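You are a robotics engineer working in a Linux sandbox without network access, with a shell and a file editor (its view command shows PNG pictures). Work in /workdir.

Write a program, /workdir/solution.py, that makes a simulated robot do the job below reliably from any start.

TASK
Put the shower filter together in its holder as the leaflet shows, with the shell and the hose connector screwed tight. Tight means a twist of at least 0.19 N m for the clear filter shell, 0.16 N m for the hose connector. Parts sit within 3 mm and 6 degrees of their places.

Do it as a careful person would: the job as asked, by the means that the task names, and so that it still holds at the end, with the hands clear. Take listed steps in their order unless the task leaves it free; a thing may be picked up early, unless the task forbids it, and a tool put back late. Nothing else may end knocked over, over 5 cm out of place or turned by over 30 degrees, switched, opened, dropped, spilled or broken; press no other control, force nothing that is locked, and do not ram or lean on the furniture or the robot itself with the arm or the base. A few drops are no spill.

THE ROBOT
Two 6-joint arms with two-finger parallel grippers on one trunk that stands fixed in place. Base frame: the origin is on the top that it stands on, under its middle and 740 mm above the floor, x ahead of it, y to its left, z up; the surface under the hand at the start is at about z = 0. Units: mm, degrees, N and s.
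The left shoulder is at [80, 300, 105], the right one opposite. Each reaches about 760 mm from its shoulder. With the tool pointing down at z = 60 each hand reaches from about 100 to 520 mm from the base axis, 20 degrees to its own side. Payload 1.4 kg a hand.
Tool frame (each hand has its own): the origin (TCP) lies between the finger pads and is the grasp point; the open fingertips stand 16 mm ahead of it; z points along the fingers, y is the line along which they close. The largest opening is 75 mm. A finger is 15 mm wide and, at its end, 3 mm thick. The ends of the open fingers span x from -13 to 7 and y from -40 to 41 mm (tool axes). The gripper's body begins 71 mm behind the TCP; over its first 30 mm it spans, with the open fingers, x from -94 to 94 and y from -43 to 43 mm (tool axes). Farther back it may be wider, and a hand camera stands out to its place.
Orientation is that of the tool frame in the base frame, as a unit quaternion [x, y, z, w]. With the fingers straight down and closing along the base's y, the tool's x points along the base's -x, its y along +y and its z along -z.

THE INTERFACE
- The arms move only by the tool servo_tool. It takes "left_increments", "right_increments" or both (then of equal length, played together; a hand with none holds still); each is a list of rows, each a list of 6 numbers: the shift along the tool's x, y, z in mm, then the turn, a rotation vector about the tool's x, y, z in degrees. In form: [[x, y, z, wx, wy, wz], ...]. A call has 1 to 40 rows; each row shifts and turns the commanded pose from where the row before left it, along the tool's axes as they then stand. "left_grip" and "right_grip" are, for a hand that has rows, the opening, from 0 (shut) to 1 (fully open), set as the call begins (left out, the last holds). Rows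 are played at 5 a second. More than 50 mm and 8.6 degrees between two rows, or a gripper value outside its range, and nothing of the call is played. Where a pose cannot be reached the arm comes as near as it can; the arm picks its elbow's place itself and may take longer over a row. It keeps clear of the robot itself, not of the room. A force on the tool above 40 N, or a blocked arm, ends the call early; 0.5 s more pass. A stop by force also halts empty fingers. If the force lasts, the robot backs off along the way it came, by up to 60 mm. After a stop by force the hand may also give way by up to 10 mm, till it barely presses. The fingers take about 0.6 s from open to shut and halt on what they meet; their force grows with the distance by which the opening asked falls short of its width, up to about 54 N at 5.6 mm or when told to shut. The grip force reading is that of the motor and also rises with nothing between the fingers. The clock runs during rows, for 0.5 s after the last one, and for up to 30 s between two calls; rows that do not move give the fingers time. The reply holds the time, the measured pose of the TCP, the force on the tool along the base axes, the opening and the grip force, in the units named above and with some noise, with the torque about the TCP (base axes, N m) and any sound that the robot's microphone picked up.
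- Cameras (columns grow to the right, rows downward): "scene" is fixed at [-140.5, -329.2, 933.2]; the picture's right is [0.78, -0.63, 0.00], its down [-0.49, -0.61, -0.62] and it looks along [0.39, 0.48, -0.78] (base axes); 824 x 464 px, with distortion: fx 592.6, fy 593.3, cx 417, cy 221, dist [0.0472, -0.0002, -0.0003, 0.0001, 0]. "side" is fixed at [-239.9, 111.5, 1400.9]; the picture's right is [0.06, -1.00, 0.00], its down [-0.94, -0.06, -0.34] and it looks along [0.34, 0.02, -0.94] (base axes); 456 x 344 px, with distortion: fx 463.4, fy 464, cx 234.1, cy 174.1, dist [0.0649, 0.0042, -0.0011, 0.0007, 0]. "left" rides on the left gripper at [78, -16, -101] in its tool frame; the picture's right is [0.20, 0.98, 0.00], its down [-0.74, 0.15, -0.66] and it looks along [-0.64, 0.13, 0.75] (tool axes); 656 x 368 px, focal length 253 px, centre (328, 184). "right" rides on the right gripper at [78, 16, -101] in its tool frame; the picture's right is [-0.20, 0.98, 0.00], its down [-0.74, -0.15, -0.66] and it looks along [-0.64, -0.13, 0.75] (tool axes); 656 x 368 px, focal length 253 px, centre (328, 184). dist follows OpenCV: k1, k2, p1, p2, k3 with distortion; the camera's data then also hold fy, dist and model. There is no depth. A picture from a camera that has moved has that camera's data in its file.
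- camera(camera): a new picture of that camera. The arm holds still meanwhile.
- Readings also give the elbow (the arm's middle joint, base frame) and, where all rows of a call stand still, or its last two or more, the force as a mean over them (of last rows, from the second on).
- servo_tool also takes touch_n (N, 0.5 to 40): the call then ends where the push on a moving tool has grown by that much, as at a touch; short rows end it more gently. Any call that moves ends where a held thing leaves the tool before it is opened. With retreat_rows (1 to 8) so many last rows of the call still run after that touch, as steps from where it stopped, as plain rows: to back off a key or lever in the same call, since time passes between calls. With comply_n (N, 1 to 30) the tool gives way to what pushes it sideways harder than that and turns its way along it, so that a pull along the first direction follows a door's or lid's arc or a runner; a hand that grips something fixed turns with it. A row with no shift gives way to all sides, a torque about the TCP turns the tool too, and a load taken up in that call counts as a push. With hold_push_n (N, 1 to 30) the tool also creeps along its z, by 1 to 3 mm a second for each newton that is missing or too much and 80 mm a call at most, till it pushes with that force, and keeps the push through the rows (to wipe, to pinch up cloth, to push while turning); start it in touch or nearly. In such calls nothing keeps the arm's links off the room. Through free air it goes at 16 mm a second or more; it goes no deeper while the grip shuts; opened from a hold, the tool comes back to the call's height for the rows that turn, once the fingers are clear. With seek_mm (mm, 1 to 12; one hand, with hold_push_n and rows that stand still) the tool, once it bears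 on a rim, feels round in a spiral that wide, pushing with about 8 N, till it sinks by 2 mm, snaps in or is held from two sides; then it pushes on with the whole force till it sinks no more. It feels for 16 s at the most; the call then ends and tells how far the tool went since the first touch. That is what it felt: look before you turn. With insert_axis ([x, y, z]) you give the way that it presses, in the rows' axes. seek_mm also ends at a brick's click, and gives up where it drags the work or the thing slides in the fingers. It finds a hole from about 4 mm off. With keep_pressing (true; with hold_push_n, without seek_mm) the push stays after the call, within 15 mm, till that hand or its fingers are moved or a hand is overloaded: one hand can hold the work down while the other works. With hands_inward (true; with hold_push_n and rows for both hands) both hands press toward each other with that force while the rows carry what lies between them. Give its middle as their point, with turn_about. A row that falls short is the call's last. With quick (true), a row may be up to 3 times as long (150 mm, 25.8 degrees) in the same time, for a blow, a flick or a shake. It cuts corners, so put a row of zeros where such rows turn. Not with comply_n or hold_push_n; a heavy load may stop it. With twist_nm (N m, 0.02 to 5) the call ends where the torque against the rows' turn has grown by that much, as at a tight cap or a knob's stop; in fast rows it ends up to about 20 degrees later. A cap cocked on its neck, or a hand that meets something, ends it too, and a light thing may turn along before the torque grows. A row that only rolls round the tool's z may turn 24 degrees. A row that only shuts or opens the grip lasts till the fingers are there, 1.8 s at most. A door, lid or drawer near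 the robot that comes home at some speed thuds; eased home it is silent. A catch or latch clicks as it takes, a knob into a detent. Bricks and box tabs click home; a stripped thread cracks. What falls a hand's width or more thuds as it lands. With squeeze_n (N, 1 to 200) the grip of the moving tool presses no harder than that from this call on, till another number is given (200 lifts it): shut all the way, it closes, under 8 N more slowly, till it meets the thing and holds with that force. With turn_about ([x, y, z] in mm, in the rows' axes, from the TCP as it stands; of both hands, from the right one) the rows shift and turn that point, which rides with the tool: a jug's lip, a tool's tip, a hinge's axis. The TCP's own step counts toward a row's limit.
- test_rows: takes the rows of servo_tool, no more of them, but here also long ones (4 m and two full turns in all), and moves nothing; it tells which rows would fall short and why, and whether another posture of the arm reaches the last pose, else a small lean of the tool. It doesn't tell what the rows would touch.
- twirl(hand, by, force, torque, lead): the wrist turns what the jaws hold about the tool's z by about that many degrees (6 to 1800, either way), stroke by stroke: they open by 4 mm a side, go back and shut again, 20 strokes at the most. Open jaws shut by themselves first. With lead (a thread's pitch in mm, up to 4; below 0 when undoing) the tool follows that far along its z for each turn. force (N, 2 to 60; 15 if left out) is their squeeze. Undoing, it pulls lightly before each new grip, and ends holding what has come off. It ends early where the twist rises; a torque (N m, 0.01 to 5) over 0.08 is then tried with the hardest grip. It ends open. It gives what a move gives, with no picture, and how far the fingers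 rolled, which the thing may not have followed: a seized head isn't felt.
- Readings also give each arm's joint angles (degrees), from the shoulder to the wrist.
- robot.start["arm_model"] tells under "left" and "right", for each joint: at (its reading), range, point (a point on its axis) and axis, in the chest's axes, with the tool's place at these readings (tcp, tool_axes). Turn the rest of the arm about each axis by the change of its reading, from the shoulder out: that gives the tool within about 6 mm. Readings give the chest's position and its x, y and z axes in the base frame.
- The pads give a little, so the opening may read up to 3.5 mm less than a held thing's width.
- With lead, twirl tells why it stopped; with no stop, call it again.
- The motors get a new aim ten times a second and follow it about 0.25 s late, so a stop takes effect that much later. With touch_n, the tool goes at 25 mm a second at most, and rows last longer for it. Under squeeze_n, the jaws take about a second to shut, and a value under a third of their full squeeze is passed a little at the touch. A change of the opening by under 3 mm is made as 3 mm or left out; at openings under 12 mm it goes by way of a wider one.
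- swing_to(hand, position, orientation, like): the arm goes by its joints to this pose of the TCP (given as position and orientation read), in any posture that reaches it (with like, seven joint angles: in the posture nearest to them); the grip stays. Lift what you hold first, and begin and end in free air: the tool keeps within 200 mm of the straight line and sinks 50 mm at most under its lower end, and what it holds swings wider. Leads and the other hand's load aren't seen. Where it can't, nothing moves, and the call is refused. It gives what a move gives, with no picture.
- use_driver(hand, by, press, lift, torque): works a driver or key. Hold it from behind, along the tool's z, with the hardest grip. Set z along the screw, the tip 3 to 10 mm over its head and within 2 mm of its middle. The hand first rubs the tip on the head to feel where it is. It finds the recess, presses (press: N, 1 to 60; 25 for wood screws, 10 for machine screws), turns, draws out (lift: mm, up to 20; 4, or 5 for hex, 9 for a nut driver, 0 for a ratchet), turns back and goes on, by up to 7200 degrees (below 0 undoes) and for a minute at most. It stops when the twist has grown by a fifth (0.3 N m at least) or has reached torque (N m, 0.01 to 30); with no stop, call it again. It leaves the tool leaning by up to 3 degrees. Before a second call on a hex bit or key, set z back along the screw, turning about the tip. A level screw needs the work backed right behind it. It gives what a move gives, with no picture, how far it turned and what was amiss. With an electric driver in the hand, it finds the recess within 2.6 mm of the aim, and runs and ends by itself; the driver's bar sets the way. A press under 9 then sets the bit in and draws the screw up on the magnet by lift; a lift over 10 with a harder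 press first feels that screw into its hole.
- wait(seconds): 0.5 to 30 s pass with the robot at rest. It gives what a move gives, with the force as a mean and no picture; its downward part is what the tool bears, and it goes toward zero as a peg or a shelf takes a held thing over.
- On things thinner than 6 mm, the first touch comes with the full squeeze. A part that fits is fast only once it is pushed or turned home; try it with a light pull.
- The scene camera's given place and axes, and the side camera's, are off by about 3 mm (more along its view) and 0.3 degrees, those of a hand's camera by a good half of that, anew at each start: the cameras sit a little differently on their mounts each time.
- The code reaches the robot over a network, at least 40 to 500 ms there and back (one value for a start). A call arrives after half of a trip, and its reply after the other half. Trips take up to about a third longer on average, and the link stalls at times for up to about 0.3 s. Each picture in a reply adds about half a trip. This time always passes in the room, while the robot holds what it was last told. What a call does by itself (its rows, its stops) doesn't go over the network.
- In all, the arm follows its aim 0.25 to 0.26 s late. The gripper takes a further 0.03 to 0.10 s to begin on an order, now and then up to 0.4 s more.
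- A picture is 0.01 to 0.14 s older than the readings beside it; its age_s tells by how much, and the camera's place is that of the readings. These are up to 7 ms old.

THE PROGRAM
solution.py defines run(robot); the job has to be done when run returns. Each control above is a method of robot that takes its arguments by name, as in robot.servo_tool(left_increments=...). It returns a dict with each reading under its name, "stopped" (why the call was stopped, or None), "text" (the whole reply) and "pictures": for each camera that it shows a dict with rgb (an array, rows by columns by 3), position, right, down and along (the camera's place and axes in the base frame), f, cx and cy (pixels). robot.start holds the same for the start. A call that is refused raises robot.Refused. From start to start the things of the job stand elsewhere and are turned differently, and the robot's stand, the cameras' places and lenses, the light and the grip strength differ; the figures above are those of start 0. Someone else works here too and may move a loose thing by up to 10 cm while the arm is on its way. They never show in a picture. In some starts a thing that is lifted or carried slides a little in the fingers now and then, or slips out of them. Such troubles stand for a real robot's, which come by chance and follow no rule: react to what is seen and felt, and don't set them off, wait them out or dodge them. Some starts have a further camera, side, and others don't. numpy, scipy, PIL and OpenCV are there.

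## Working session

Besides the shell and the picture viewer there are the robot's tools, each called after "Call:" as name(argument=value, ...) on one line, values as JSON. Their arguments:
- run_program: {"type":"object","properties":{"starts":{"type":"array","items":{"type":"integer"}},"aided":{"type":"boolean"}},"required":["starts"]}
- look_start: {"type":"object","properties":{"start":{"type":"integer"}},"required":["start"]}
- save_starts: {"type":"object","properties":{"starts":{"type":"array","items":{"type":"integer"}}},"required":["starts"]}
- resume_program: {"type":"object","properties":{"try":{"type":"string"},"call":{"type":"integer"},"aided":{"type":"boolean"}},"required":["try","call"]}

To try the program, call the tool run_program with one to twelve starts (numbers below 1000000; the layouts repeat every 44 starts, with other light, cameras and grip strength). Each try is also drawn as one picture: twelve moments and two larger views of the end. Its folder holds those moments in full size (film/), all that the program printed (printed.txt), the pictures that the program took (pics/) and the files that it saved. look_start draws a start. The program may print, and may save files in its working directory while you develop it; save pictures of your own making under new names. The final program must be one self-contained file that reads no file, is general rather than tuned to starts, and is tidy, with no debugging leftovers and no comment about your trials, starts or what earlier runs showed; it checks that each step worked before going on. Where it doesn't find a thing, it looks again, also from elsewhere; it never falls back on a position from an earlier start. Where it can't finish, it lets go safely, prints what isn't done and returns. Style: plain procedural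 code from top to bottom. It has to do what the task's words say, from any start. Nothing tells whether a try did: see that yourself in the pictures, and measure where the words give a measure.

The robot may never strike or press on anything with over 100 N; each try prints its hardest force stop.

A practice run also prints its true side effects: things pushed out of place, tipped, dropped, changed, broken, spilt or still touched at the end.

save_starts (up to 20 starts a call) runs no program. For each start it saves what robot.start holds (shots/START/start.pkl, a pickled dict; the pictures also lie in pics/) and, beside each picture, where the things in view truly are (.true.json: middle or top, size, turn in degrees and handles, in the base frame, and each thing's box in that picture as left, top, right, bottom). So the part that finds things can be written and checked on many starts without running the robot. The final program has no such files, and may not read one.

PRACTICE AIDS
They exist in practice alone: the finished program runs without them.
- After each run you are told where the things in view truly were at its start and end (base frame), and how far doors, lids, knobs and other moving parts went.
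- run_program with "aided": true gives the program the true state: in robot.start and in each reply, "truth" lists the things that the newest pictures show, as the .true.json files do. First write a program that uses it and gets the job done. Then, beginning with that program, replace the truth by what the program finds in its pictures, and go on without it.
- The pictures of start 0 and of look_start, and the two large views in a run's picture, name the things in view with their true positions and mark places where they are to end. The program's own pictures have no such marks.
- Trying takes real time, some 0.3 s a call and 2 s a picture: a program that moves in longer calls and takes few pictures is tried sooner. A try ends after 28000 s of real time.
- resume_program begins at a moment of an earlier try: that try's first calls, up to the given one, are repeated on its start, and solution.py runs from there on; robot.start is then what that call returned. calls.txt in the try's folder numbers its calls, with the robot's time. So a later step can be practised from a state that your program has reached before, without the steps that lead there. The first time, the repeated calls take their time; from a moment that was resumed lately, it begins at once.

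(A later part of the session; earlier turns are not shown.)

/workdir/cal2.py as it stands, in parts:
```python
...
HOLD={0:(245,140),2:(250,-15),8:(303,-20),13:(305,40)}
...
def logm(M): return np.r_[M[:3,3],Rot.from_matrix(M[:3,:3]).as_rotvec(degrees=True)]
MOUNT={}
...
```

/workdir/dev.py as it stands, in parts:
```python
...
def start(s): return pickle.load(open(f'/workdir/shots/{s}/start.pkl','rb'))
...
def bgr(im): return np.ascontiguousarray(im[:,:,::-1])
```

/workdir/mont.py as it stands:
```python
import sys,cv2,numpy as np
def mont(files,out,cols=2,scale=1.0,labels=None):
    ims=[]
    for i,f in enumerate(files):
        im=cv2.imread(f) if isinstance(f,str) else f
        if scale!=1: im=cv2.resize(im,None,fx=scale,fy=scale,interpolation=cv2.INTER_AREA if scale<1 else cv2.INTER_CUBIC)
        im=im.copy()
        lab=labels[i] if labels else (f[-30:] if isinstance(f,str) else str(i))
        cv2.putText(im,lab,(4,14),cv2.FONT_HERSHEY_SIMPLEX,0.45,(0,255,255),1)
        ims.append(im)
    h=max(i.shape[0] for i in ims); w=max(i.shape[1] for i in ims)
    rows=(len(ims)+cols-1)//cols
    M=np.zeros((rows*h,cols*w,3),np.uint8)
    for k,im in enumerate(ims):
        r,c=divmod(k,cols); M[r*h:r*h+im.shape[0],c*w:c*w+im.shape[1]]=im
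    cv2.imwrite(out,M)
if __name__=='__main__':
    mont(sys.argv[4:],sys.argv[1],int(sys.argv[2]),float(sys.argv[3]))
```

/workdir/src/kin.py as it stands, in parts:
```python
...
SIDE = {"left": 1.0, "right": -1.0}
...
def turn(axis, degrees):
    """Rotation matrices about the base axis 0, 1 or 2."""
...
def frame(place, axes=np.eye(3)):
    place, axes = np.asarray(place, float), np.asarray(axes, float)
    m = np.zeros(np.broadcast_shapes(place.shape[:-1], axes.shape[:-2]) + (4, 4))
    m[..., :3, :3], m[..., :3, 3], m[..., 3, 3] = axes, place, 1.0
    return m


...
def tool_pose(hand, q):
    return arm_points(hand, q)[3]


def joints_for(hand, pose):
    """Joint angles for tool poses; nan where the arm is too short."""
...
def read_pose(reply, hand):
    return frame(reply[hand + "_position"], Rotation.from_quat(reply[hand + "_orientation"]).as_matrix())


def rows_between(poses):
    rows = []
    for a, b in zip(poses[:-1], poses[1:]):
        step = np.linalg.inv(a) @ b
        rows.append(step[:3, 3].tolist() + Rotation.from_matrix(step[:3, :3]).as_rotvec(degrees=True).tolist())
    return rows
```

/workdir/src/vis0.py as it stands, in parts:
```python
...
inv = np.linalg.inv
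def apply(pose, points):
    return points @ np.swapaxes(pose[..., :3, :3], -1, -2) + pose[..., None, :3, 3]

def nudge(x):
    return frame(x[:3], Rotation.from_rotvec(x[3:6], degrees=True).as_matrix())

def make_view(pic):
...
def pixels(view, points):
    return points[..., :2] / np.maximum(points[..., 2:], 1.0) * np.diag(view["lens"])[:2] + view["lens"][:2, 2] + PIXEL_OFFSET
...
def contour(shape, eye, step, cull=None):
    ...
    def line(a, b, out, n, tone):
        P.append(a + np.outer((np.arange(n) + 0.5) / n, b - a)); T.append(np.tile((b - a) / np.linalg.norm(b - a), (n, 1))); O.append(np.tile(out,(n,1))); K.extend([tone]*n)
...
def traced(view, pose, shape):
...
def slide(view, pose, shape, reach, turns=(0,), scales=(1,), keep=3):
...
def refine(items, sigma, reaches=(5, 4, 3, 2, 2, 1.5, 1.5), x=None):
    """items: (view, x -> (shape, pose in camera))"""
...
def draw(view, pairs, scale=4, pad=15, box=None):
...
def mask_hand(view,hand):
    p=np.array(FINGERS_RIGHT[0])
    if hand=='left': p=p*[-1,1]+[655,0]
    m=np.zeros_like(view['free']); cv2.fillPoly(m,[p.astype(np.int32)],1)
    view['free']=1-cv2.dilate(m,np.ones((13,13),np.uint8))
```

```bash
cd /workdir; cat > cal3.py <<'E'
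import sys
from cal2 import *
def calib(s,h):
    O=[o for o in obs if o['s']==s and o['e']['hand']==h]
    def res(x):
        r=[]
        for o in O:
            C=tool_pose(h,o['q']+x[:6])@MOUNT[h]@nudge(x[6:12])
            Pm=inv(C)@frame([HOLD[s][0]+x[12],HOLD[s][1]+x[13],0])
            r.append(logm(frame([0,0,-40])@inv(Pm)@o['P']@frame([0,0,40]))/[.7,.7,.7,.3,.3,.3])
        return np.r_[np.ravel(r),x/np.array([3]*6+[2,2,2,.2,.2,.2]+[4,4])]
    return least_squares(res,np.zeros(14),loss='soft_l1').x
SH={
'filter strainer':(lambda g:dict(rings=[(0,0,0,g[0],24,0),(0,0,g[1],g[0],32,0),(0,0,g[1],g[2],32,0),(0,0,g[4],g[3],16,1)],walls=[(g[3],g[1],g[4],6,0)],solids=[(g[0],0,g[1]),(g[3],g[1],g[4])]),[21,4,18,6.5,28],[0]),
'carbon core':(lambda g:dict(rings=[(0,0,0,g[0],24,-1),(0,0,g[1],g[0],32,0),(0,0,g[1],g[2],24,-1)],walls=[(g[0],0,g[1],16,-1)],solids=[(g[0],0,g[1])]),[13,75,7],[1]),
'pleated sleeve':(lambda g:dict(rings=[(0,0,0,g[0],24,0),(0,0,g[1],g[0],32,1),(0,0,g[1],g[2],24,-1)],walls=[(g[0],0,g[1],16,0)],solids=[(g[0],0,g[1])]),[20.5,75,14],[1]),
'hose connector':(lambda g:dict(rings=[(0,0,0,g[0],24,-1),(0,0,g[1],g[0],32,1),(0,0,g[3],g[2],24,0),(0,0,g[3],g[4],24,-1),(0,0,g[5],g[2],24,0)],walls=[(g[0],0,g[1],6,0),(g[2],g[5],g[3],6,0)],solids=[(g[0],0,g[1]),(g[2],g[1],g[3])]),[15,18,10,36,7.5,21],[3]),
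'clear filter shell':(lambda g:dict(rings=[(0,0,0,g[0],48,0),(0,0,g[1],g[2],48,0),(0,0,g[3],g[2],48,0),(0,0,g[5],g[4],24,0)],walls=[(g[0],0,45,12,1),(g[6],52,g[1],12,1),(g[4],g[3],g[5],4,0)],solids=[(g[2],g[1],g[3]),(g[4],g[3],g[5])]),[28,84,28.5,89,10,101,29.5],[5])}
def partpose(t):
    if t['tilt']==0: return frame([*t['centre'][:2],0])
    R=turn(2,t['yaw'])@turn(1,90)
    return frame(np.array(t['centre'])-R[:,2]*50.5,R)
if __name__=='__main__':
  views=[]
  for s in HOLD:
    X={h:calib(s,h) for h in SIDE}
    L=[(e['hand'],e['pic'],e['truth']) for e in pickle.load(open(f'runs/005_start{s}/log.pkl','rb')) if 'hand' in e and 'pic' in e]
    if s==0: L+=[(list(c['pictures'])[0],list(c['pictures'].values())[0],c['truth']) for c in pickle.load(open('runs/004_start0/log.pkl','rb'))]
    for h,p,T in L:
        v=make_view(p); mask_hand(v,h); x=X[h]
        v['pose']=tool_pose(h,joints_for(h,v['pose']@inv(MOUNT[h]))+x[:6])@MOUNT[h]@nudge(x[6:12])
        views.append((v,T))
  ims=[]
  for name,(f,G,fixed) in SH.items():
    G=np.array(G,float); O=[]
    for v,T in views:
        for t in T:
            if t['name']!=name: continue
            best=None
            for flip in ([0,180] if t['tilt'] else [0]):
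              P=inv(v['pose'])@partpose(dict(t,yaw=t['yaw']+flip)); sh=f(G)
              if np.linalg.norm(P[:3,3])>270 or P[2,3]<40: continue
              if len(traced(v,P,sh)[0])<0.8*len(contour(sh,inv(P)[:3,3],0)[0]): continue
              for c in slide(v,P,sh,14):
                x,H,sup=refine([(v,lambda x:(sh,c@nudge(x)),list(range(6)))],[4,4,4,.5,.5,.01])
                if best is None or sup>best[0]: best=(sup,c@nudge(x),v,flip)
            if best: O.append(best)
    O.sort(key=lambda o:-o[0]); O=O[:max(4,len(O)*2//3)]
    n=len(G)
    items=[(o[2],(lambda x,k=k,o=o:(f(G+x[:n]),o[1]@nudge(x[n+6*k:n+6*k+6]))),list(range(n))+list(range(n+6*k,n+6*k+6))) for k,o in enumerate(O)]
    sig=np.array([2.]*n+[3,3,3,.4,.4,.01]*len(O)); sig[fixed]=.001
    x,H,sup=refine(items,sig,(3,2,2,1.5,1.5,1.5,1.5,1.5))
    print(name,len(O),G+x[:n],np.sqrt(np.diag(inv(H)))[:n],sup,[o[3] for o in O] if 'shell' in name else '')
    ks=np.argsort([np.linalg.norm(o[1][:3,3]) for o in O])[:4]
    ims+=[draw(O[k][2],[(f(G+x[:n]),O[k][1]@nudge(x[n+6*k:n+6*k+6]))],380,8) for k in ks]
  mont(ims,'v/a.png',4)
E
python3 cal3.py | tail -5
```

```text
filter strainer 3 [21.    3.92 17.83  6.01 25.52] [0.   0.75 0.15 0.16 0.89] 0.3835189780158709 
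carbon core 2 [13.04 75.    6.98] [0.14 0.   0.17] 0.6780559165111439 
pleated sleeve 4 [20.57 75.   13.84] [0.17 0.   0.15] 0.4443525198003426 
hose connector 4 [14.97 18.65  9.79 36.    7.17 21.88] [0.18 0.54 0.11 0.   0.19 0.75] 0.271138080900361 
clear filter shell 4 [ 28.85  83.64  28.49  88.84   9.32 101.    29.61] [0.24 0.34 0.31 0.37 0.52 0.   0.18] 0.21018824082678203 [180, 180, 180, 0]
```

View /workdir/v/a.png

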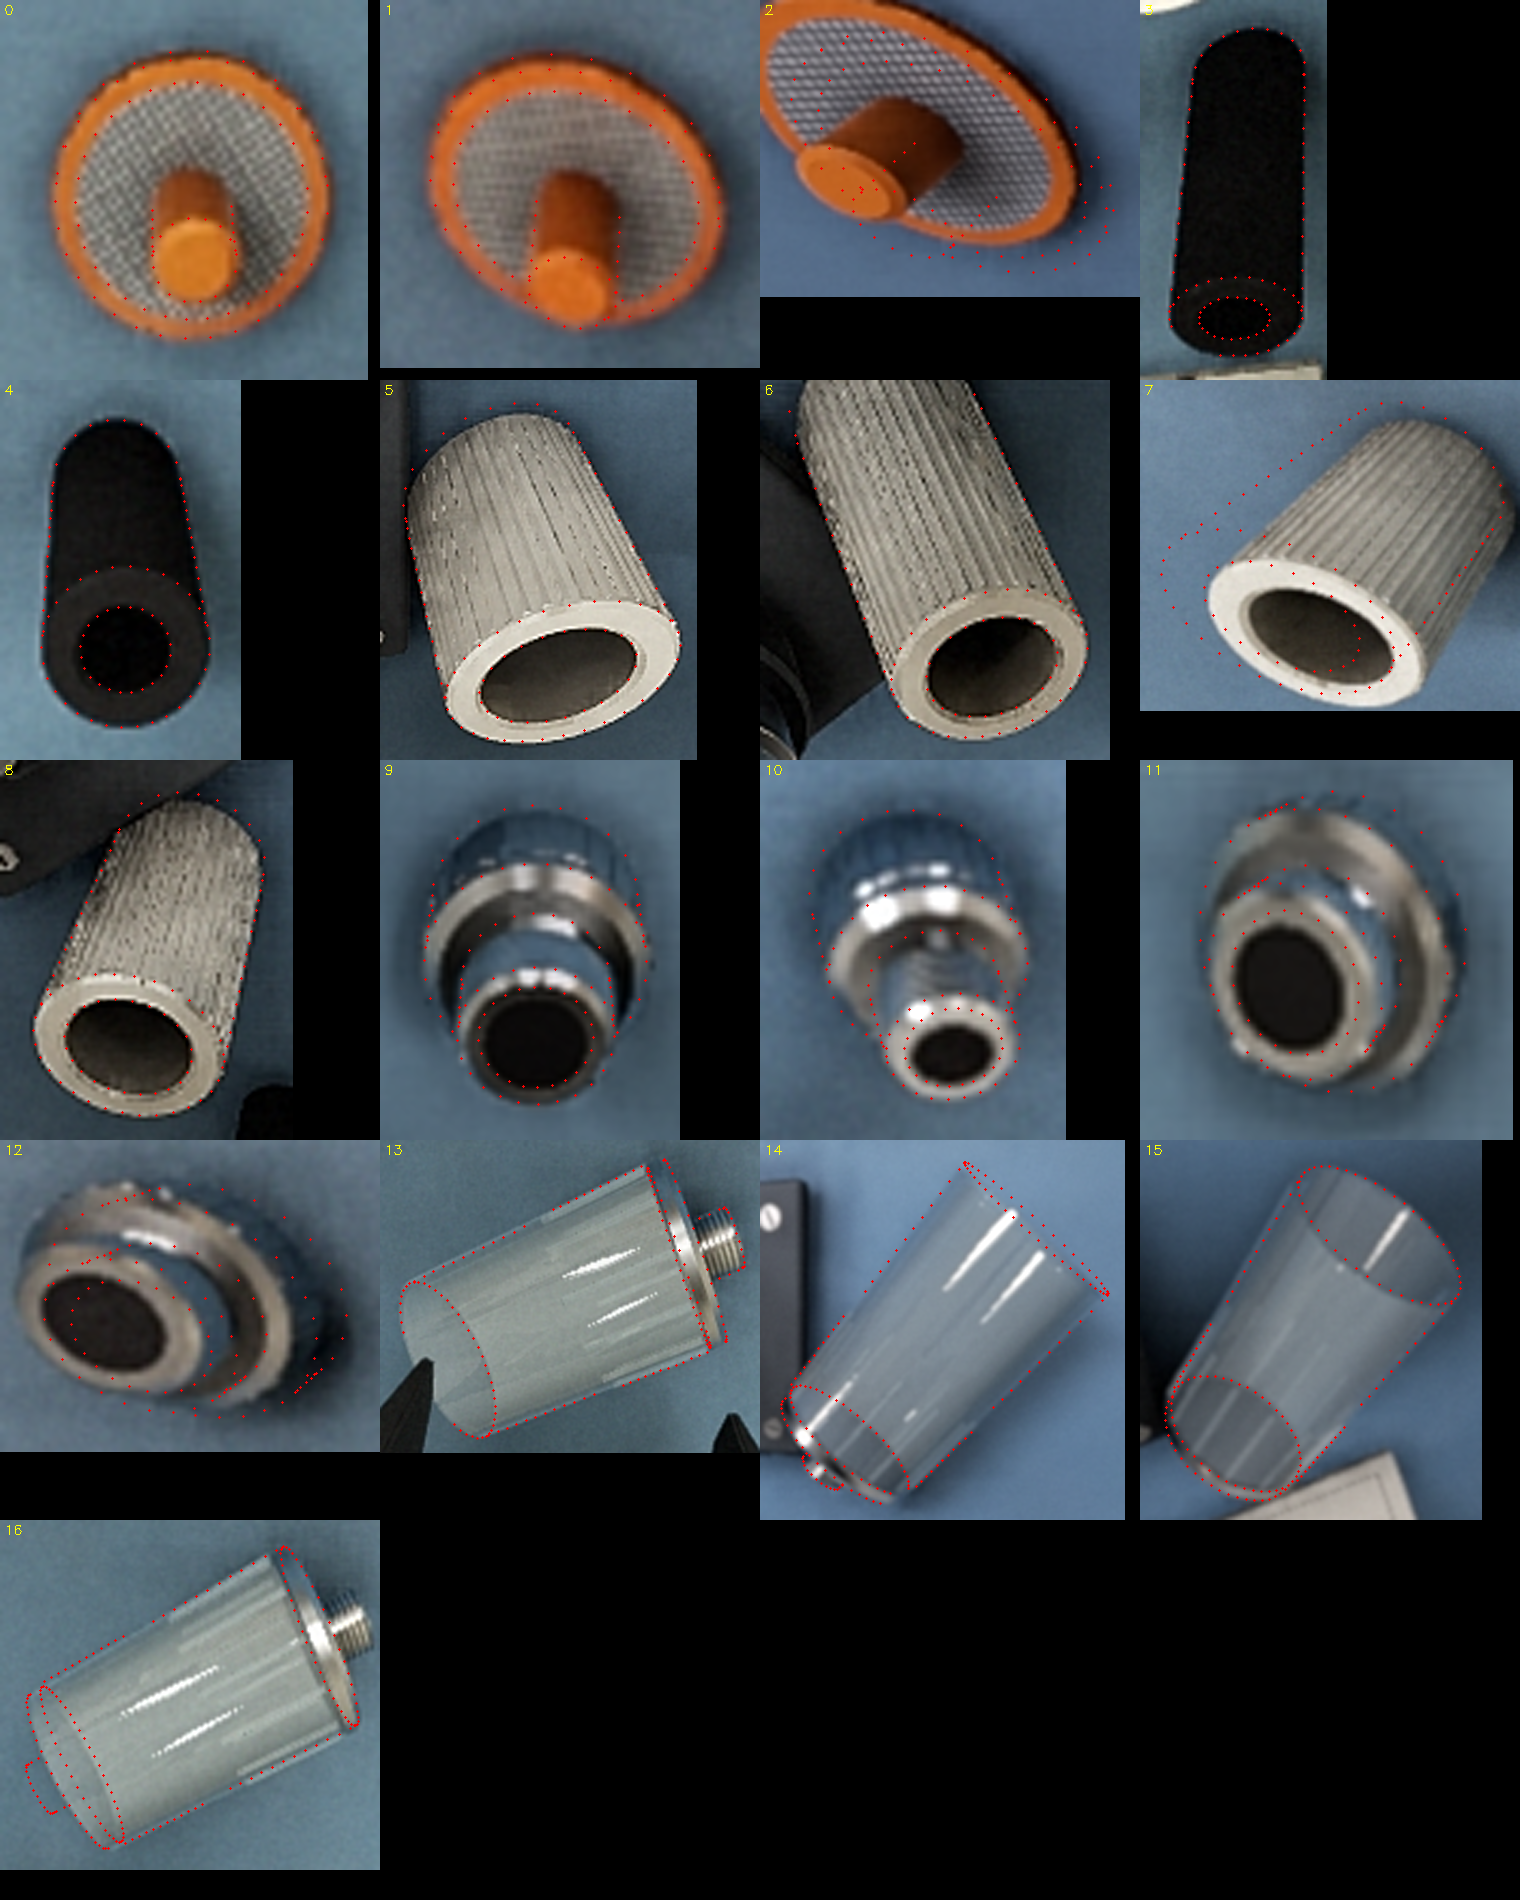

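```bash
cd /workdir; cat > src/exp3.py <<'E'
import pickle
def run(robot):
    r=robot.start
    aim={h:read_pose(r,h) for h in SIDE}
    log=[]
    def go(h,q1,**kw):
        nonlocal r
        q0=joints_for(h,aim[h]); pose=tool_pose(h,q1); q1=np.array(q1)
        n=int(max(1,np.ceil(np.linalg.norm(pose[:3,3]-aim[h][:3,3])/25),np.ceil(np.abs(q1-q0).sum()/8)))
        qs=q0+(q1-q0)*np.linspace(0,1,n+1)[:,None]
        rows=rows_between(tool_pose(h,qs))+[[0]*6]*3
        for i in range(0,len(rows),40):
            r=robot.servo_tool(**{h+'_increments':rows[i:i+40]},**kw)
        aim[h]=pose
    def pic(c,tag):
        log.append(dict(tag=tag,cam=c,pic=robot.camera(camera=c)['pictures'][c],reply={k:v for k,v in r.items() if k!='pictures'}))
    for h in SIDE:
        go(h,[0,5,-10,-15,0,0]); go(h,[35*SIDE[h],-15,10,-15,0,0])
        for g in (1,.7,.4,0):
            go(h,[35*SIDE[h],-15,10,-15,0,0],**{h+'_grip':g}); pic(h,'open')
        go(h,[35*SIDE[h],-15,10,-15,0,0],**{h+'_grip':1})
    go('right',[90,-40,10,-30,0,0])
    for roll in (0,-45,-90,90):
        go('left',[-25,-10,0,-5,0,roll]); pic('right','other'); pic('scene','other')
    pickle.dump(log,open('log.pkl','wb'))
E
cat src/kin.py src/exp3.py > solution.py
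```

```text
(no output)
```

Call:
run_program(starts=[8])

```text
start 8: the program ran to its end; ended at 52 s after 35 calls; force stops 0; side effects: none; picture: runs/006_start8/film.png
truly, at the start (base frame, mm): filter strainer middle [295.0, -396.0, 14.0], turned -29.0 degrees; carbon core middle [374.0, 81.0, 38.0], turned 138.0 degrees; pleated sleeve middle [204.0, -239.0, 38.0], turned -4.0 degrees; clear filter shell middle [389.0, 248.0, 29.0], turned 23.0 degrees; hose connector middle [408.0, -192.0, 18.0], turned 169.0 degrees; leaflet middle [606.0, 23.0, 133.0], turned -100.0 degrees
truly, at the end (base frame, mm): filter strainer middle [295.0, -396.0, 14.0], turned -29.0 degrees; carbon core middle [374.0, 81.0, 38.0], turned 138.0 degrees; pleated sleeve middle [204.0, -239.0, 38.0], turned -4.0 degrees; clear filter shell middle [389.0, 248.0, 29.0], turned 23.0 degrees; hose connector middle [408.0, -192.0, 18.0], turned 169.0 degrees; leaflet middle [606.0, 23.0, 133.0], turned -100.0 degrees
```

```bash
cd /workdir; python3 - <<'E'
from dev import *
exec(open('src/kin.py').read())
L=pickle.load(open('runs/006_start8/log.pkl','rb'))
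g=lambda i:np.clip(255*(i/255.)**0.55,0,255).astype(np.uint8)
ims=[]
for e in [L[4],L[7]]:
    im=cv2.resize(g(bgr(e['pic']['rgb']))[110:,120:560],None,fx=2.2,fy=2.2,interpolation=cv2.INTER_CUBIC)
    for u in range(150,560,50): cv2.putText(im,str(u),(int((u-120)*2.2),30),0,.4,(0,0,255)); cv2.line(im,(int((u-120+.5)*2.2),0),(int((u-120+.5)*2.2),600),(0,0,255))
    for v in range(150,368,50): cv2.putText(im,str(v),(0,int((v-110)*2.2)),0,.4,(0,0,255)); cv2.line(im,(0,int((v-110+.5)*2.2)),(1000,int((v-110+.5)*2.2)),(0,0,255))
    ims.append(im); print(e['reply']['right_grip_width'])
for e in L[8::2]:
    ims.append(cv2.resize(g(bgr(e['pic']['rgb']))[:,100:600],None,fx=1.5,fy=1.5))
mont(ims,'v/a.png',2)
E
```

```text
75.1
0.0
```

View /workdir/v/a.png

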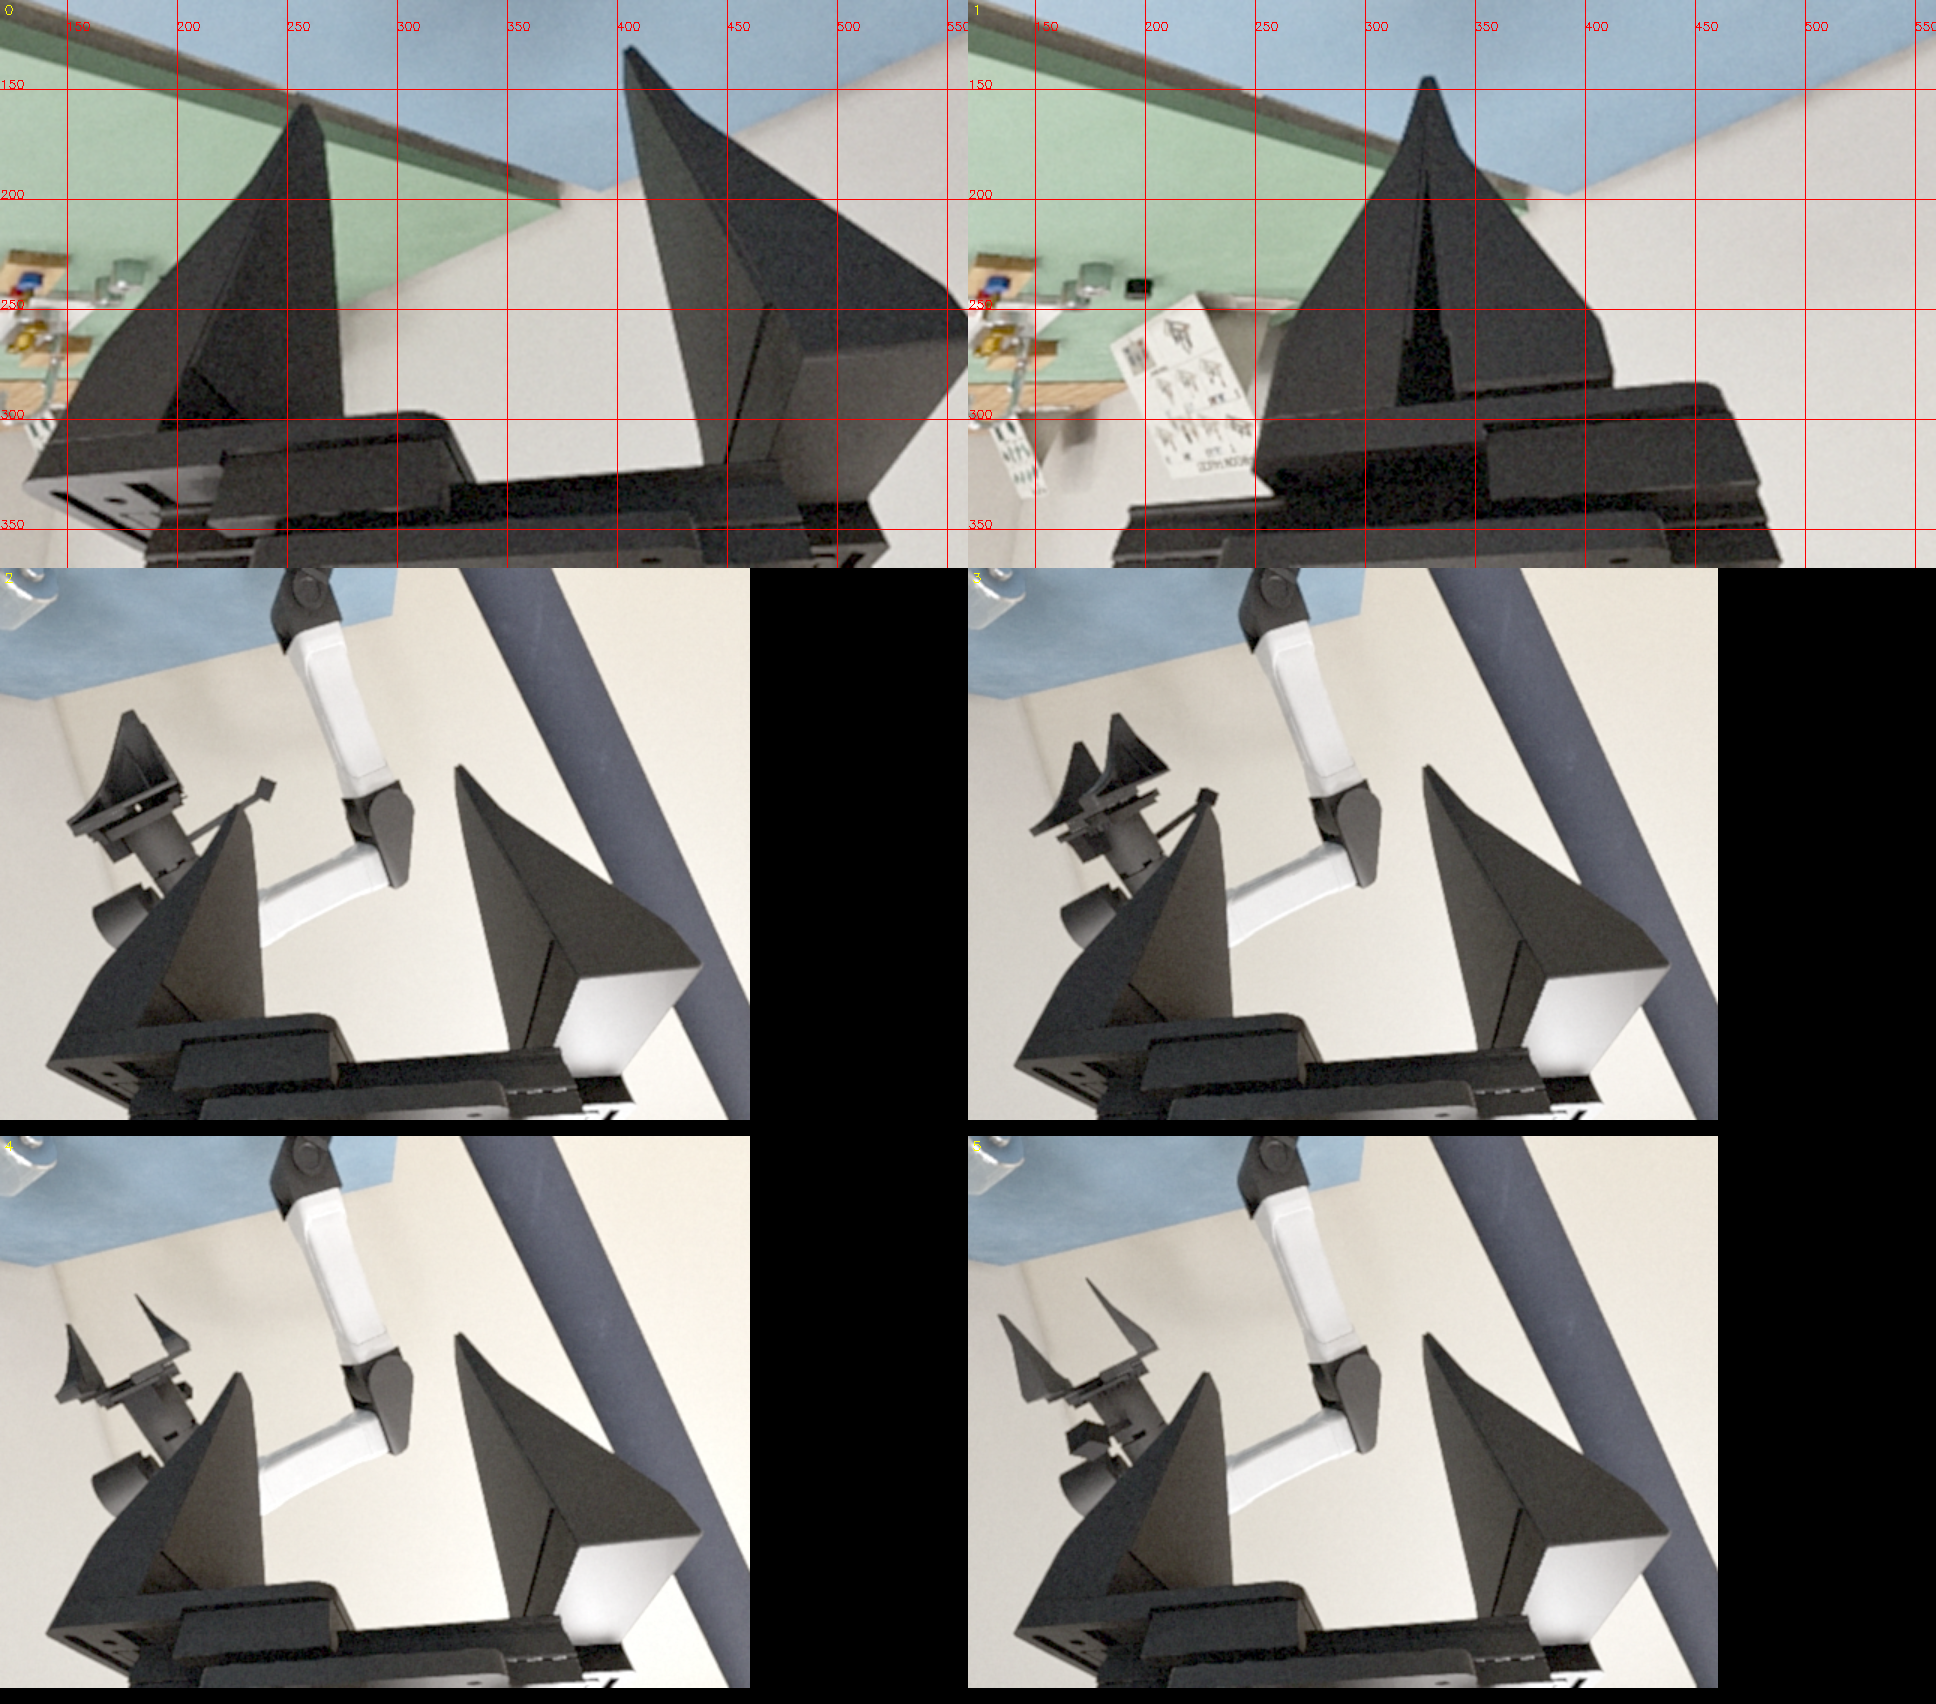

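```bash
cd /workdir; cat > cal4.py <<'E'
from dev import *
exec(open('src/kin.py').read()); exec(open('src/vis0.py').read())
from scipy.optimize import least_squares
def campose(p): return frame(p['position'],Rot.from_matrix(np.array([p['right'],p['down'],p['along']]).T).as_matrix())
def logm(M): return np.r_[M[:3,3],Rot.from_matrix(M[:3,:3]).as_rotvec(degrees=True)]
M={}
for h in SIDE:
    A=np.array([inv(read_pose(start(s),h))@campose(start(s)['pictures'][h]) for s in range(44)])
    M[h]=frame(A[:,:3,3].mean(0),Rot.from_matrix(A[:,:3,:3]).mean().as_matrix())
    print(h,M[h][:3].round(4).tolist(),A[:,:3,3].std(0),np.array([logm(inv(M[h])@a) for a in A]).std(0))
L=pickle.load(open('runs/006_start8/log.pkl','rb'))
v=make_view(L[4]['pic']); m=inv(read_pose(L[4]['reply'],'right'))@v['pose']
print(m[:3,3])
def tri(a,b,sg):
    f=least_squares(lambda X:np.r_[pixels(v,apply(inv(m),np.array([X+[0,sg*37.5,0]])))[0]-a,pixels(v,apply(inv(m),np.array([X])))[0]-b],np.zeros(3))
    return f.x,np.abs(f.fun).max()
print('A tip',tri((257.7,156.8),(327.5,145),-1))
print('B tip',tri((407,131),(330.5,145),1))
for n,a,b,sg in [('A1',(240.5,189.5),(316,183),-1),('A2',(165.5,266),(262.7,267),-1),('A3',(131,329.5),(250,322),-1),('Abr',(315.5,297),(457,284),-1),('Abr2',(334.5,329.5),(478.6,330),-1),('B1',(436,162),(343.6,176),1),('B2',(549.5,239.5),(407,254.5),1),('B3',(570,264),(413,282),1)]:
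    print(n,tri(a,b,sg))
def onplane(uv,y):
    d=m[:3,:3]@inv(v['lens'])@np.r_[np.array(uv)+.5,1]; return m[:3,3]+d*(y-m[1,3])/d[1]
for uv,y in [((267.3,170),-37.5),((275.9,298.6),-37.5),((259,157),-37.5),((206,277),-37.5),((404.5,148.6),37.5),((439.5,321),37.5),((405,131),37.5),((470,248),37.5)]: print(uv,onplane(uv,y))
P=[]
for s in range(44):
    d=start(s); im=d['pictures']['right']['rgb'].astype(float).mean(2)
    P.append(im/np.percentile(im,90))
cv2.imwrite('v/a.png',cv2.resize(np.clip(np.std(P,0)*0+np.mean(P,0)*300,0,255).astype(np.uint8)[100:,100:600],None,fx=2,fy=2))
E
python3 cal4.py
```

```text
left [[0.2026, -0.7388, -0.6428, 77.5516], [0.9793, 0.1527, 0.1331, -15.996], [-0.0002, -0.6564, 0.7544, -101.8474]] [0.77 0.73 0.25] [0.74 0.64 0.5  0.07 0.06 0.07]
right [[-0.2026, -0.7385, -0.6432, 77.6491], [0.9793, -0.1528, -0.1329, 16.0638], [-0.0002, -0.6567, 0.7541, -101.3873]] [0.6  0.57 0.2 ] [0.57 0.47 0.42 0.07 0.06 0.06]
[  77.17   14.94 -101.42]
A tip (array([9.12, 0.96, 8.39]), np.float64(0.2250519516080658))
B tip (array([9.84, 2.63, 6.8 ]), np.float64(0.2902099112582448))
A1 (array([  2.97,  -5.99, -10.81]), np.float64(2.6883513889831647))
A2 (array([  4.61, -23.4 , -52.26]), np.float64(6.308697856621848))
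A3 (array([  8.32, -21.13, -73.45]), np.float64(1.3742370285365269))
Abr (array([  9.33,  35.12, -69.11]), np.float64(0.23380429789131085))
Abr2 (array([  0.62,  38.83, -76.09]), np.float64(5.752060930348762))
B1 (array([  9.55,   8.  , -19.02]), np.float64(0.2749210258500625))
B2 (array([ 10.36,  24.66, -59.85]), np.float64(0.5050929486605469))
B3 (array([ 10.76,  24.3 , -67.86]), np.float64(1.2809668735534956))
(267.3, 170) [ -4.52 -37.5   14.65]
(275.9, 298.6) [-45.62 -37.5  -41.69]
(259, 157) [  6.83 -37.5   11.88]
(206, 277) [ 11.88 -37.5  -60.6 ]
(404.5, 148.6) [ 4.5  37.5   0.56]
(439.5, 321) [-39.58  37.5  -60.41]
(405, 131) [14.82 37.5  -0.67]
(470, 248) [ 21.22  37.5  -66.62]
```

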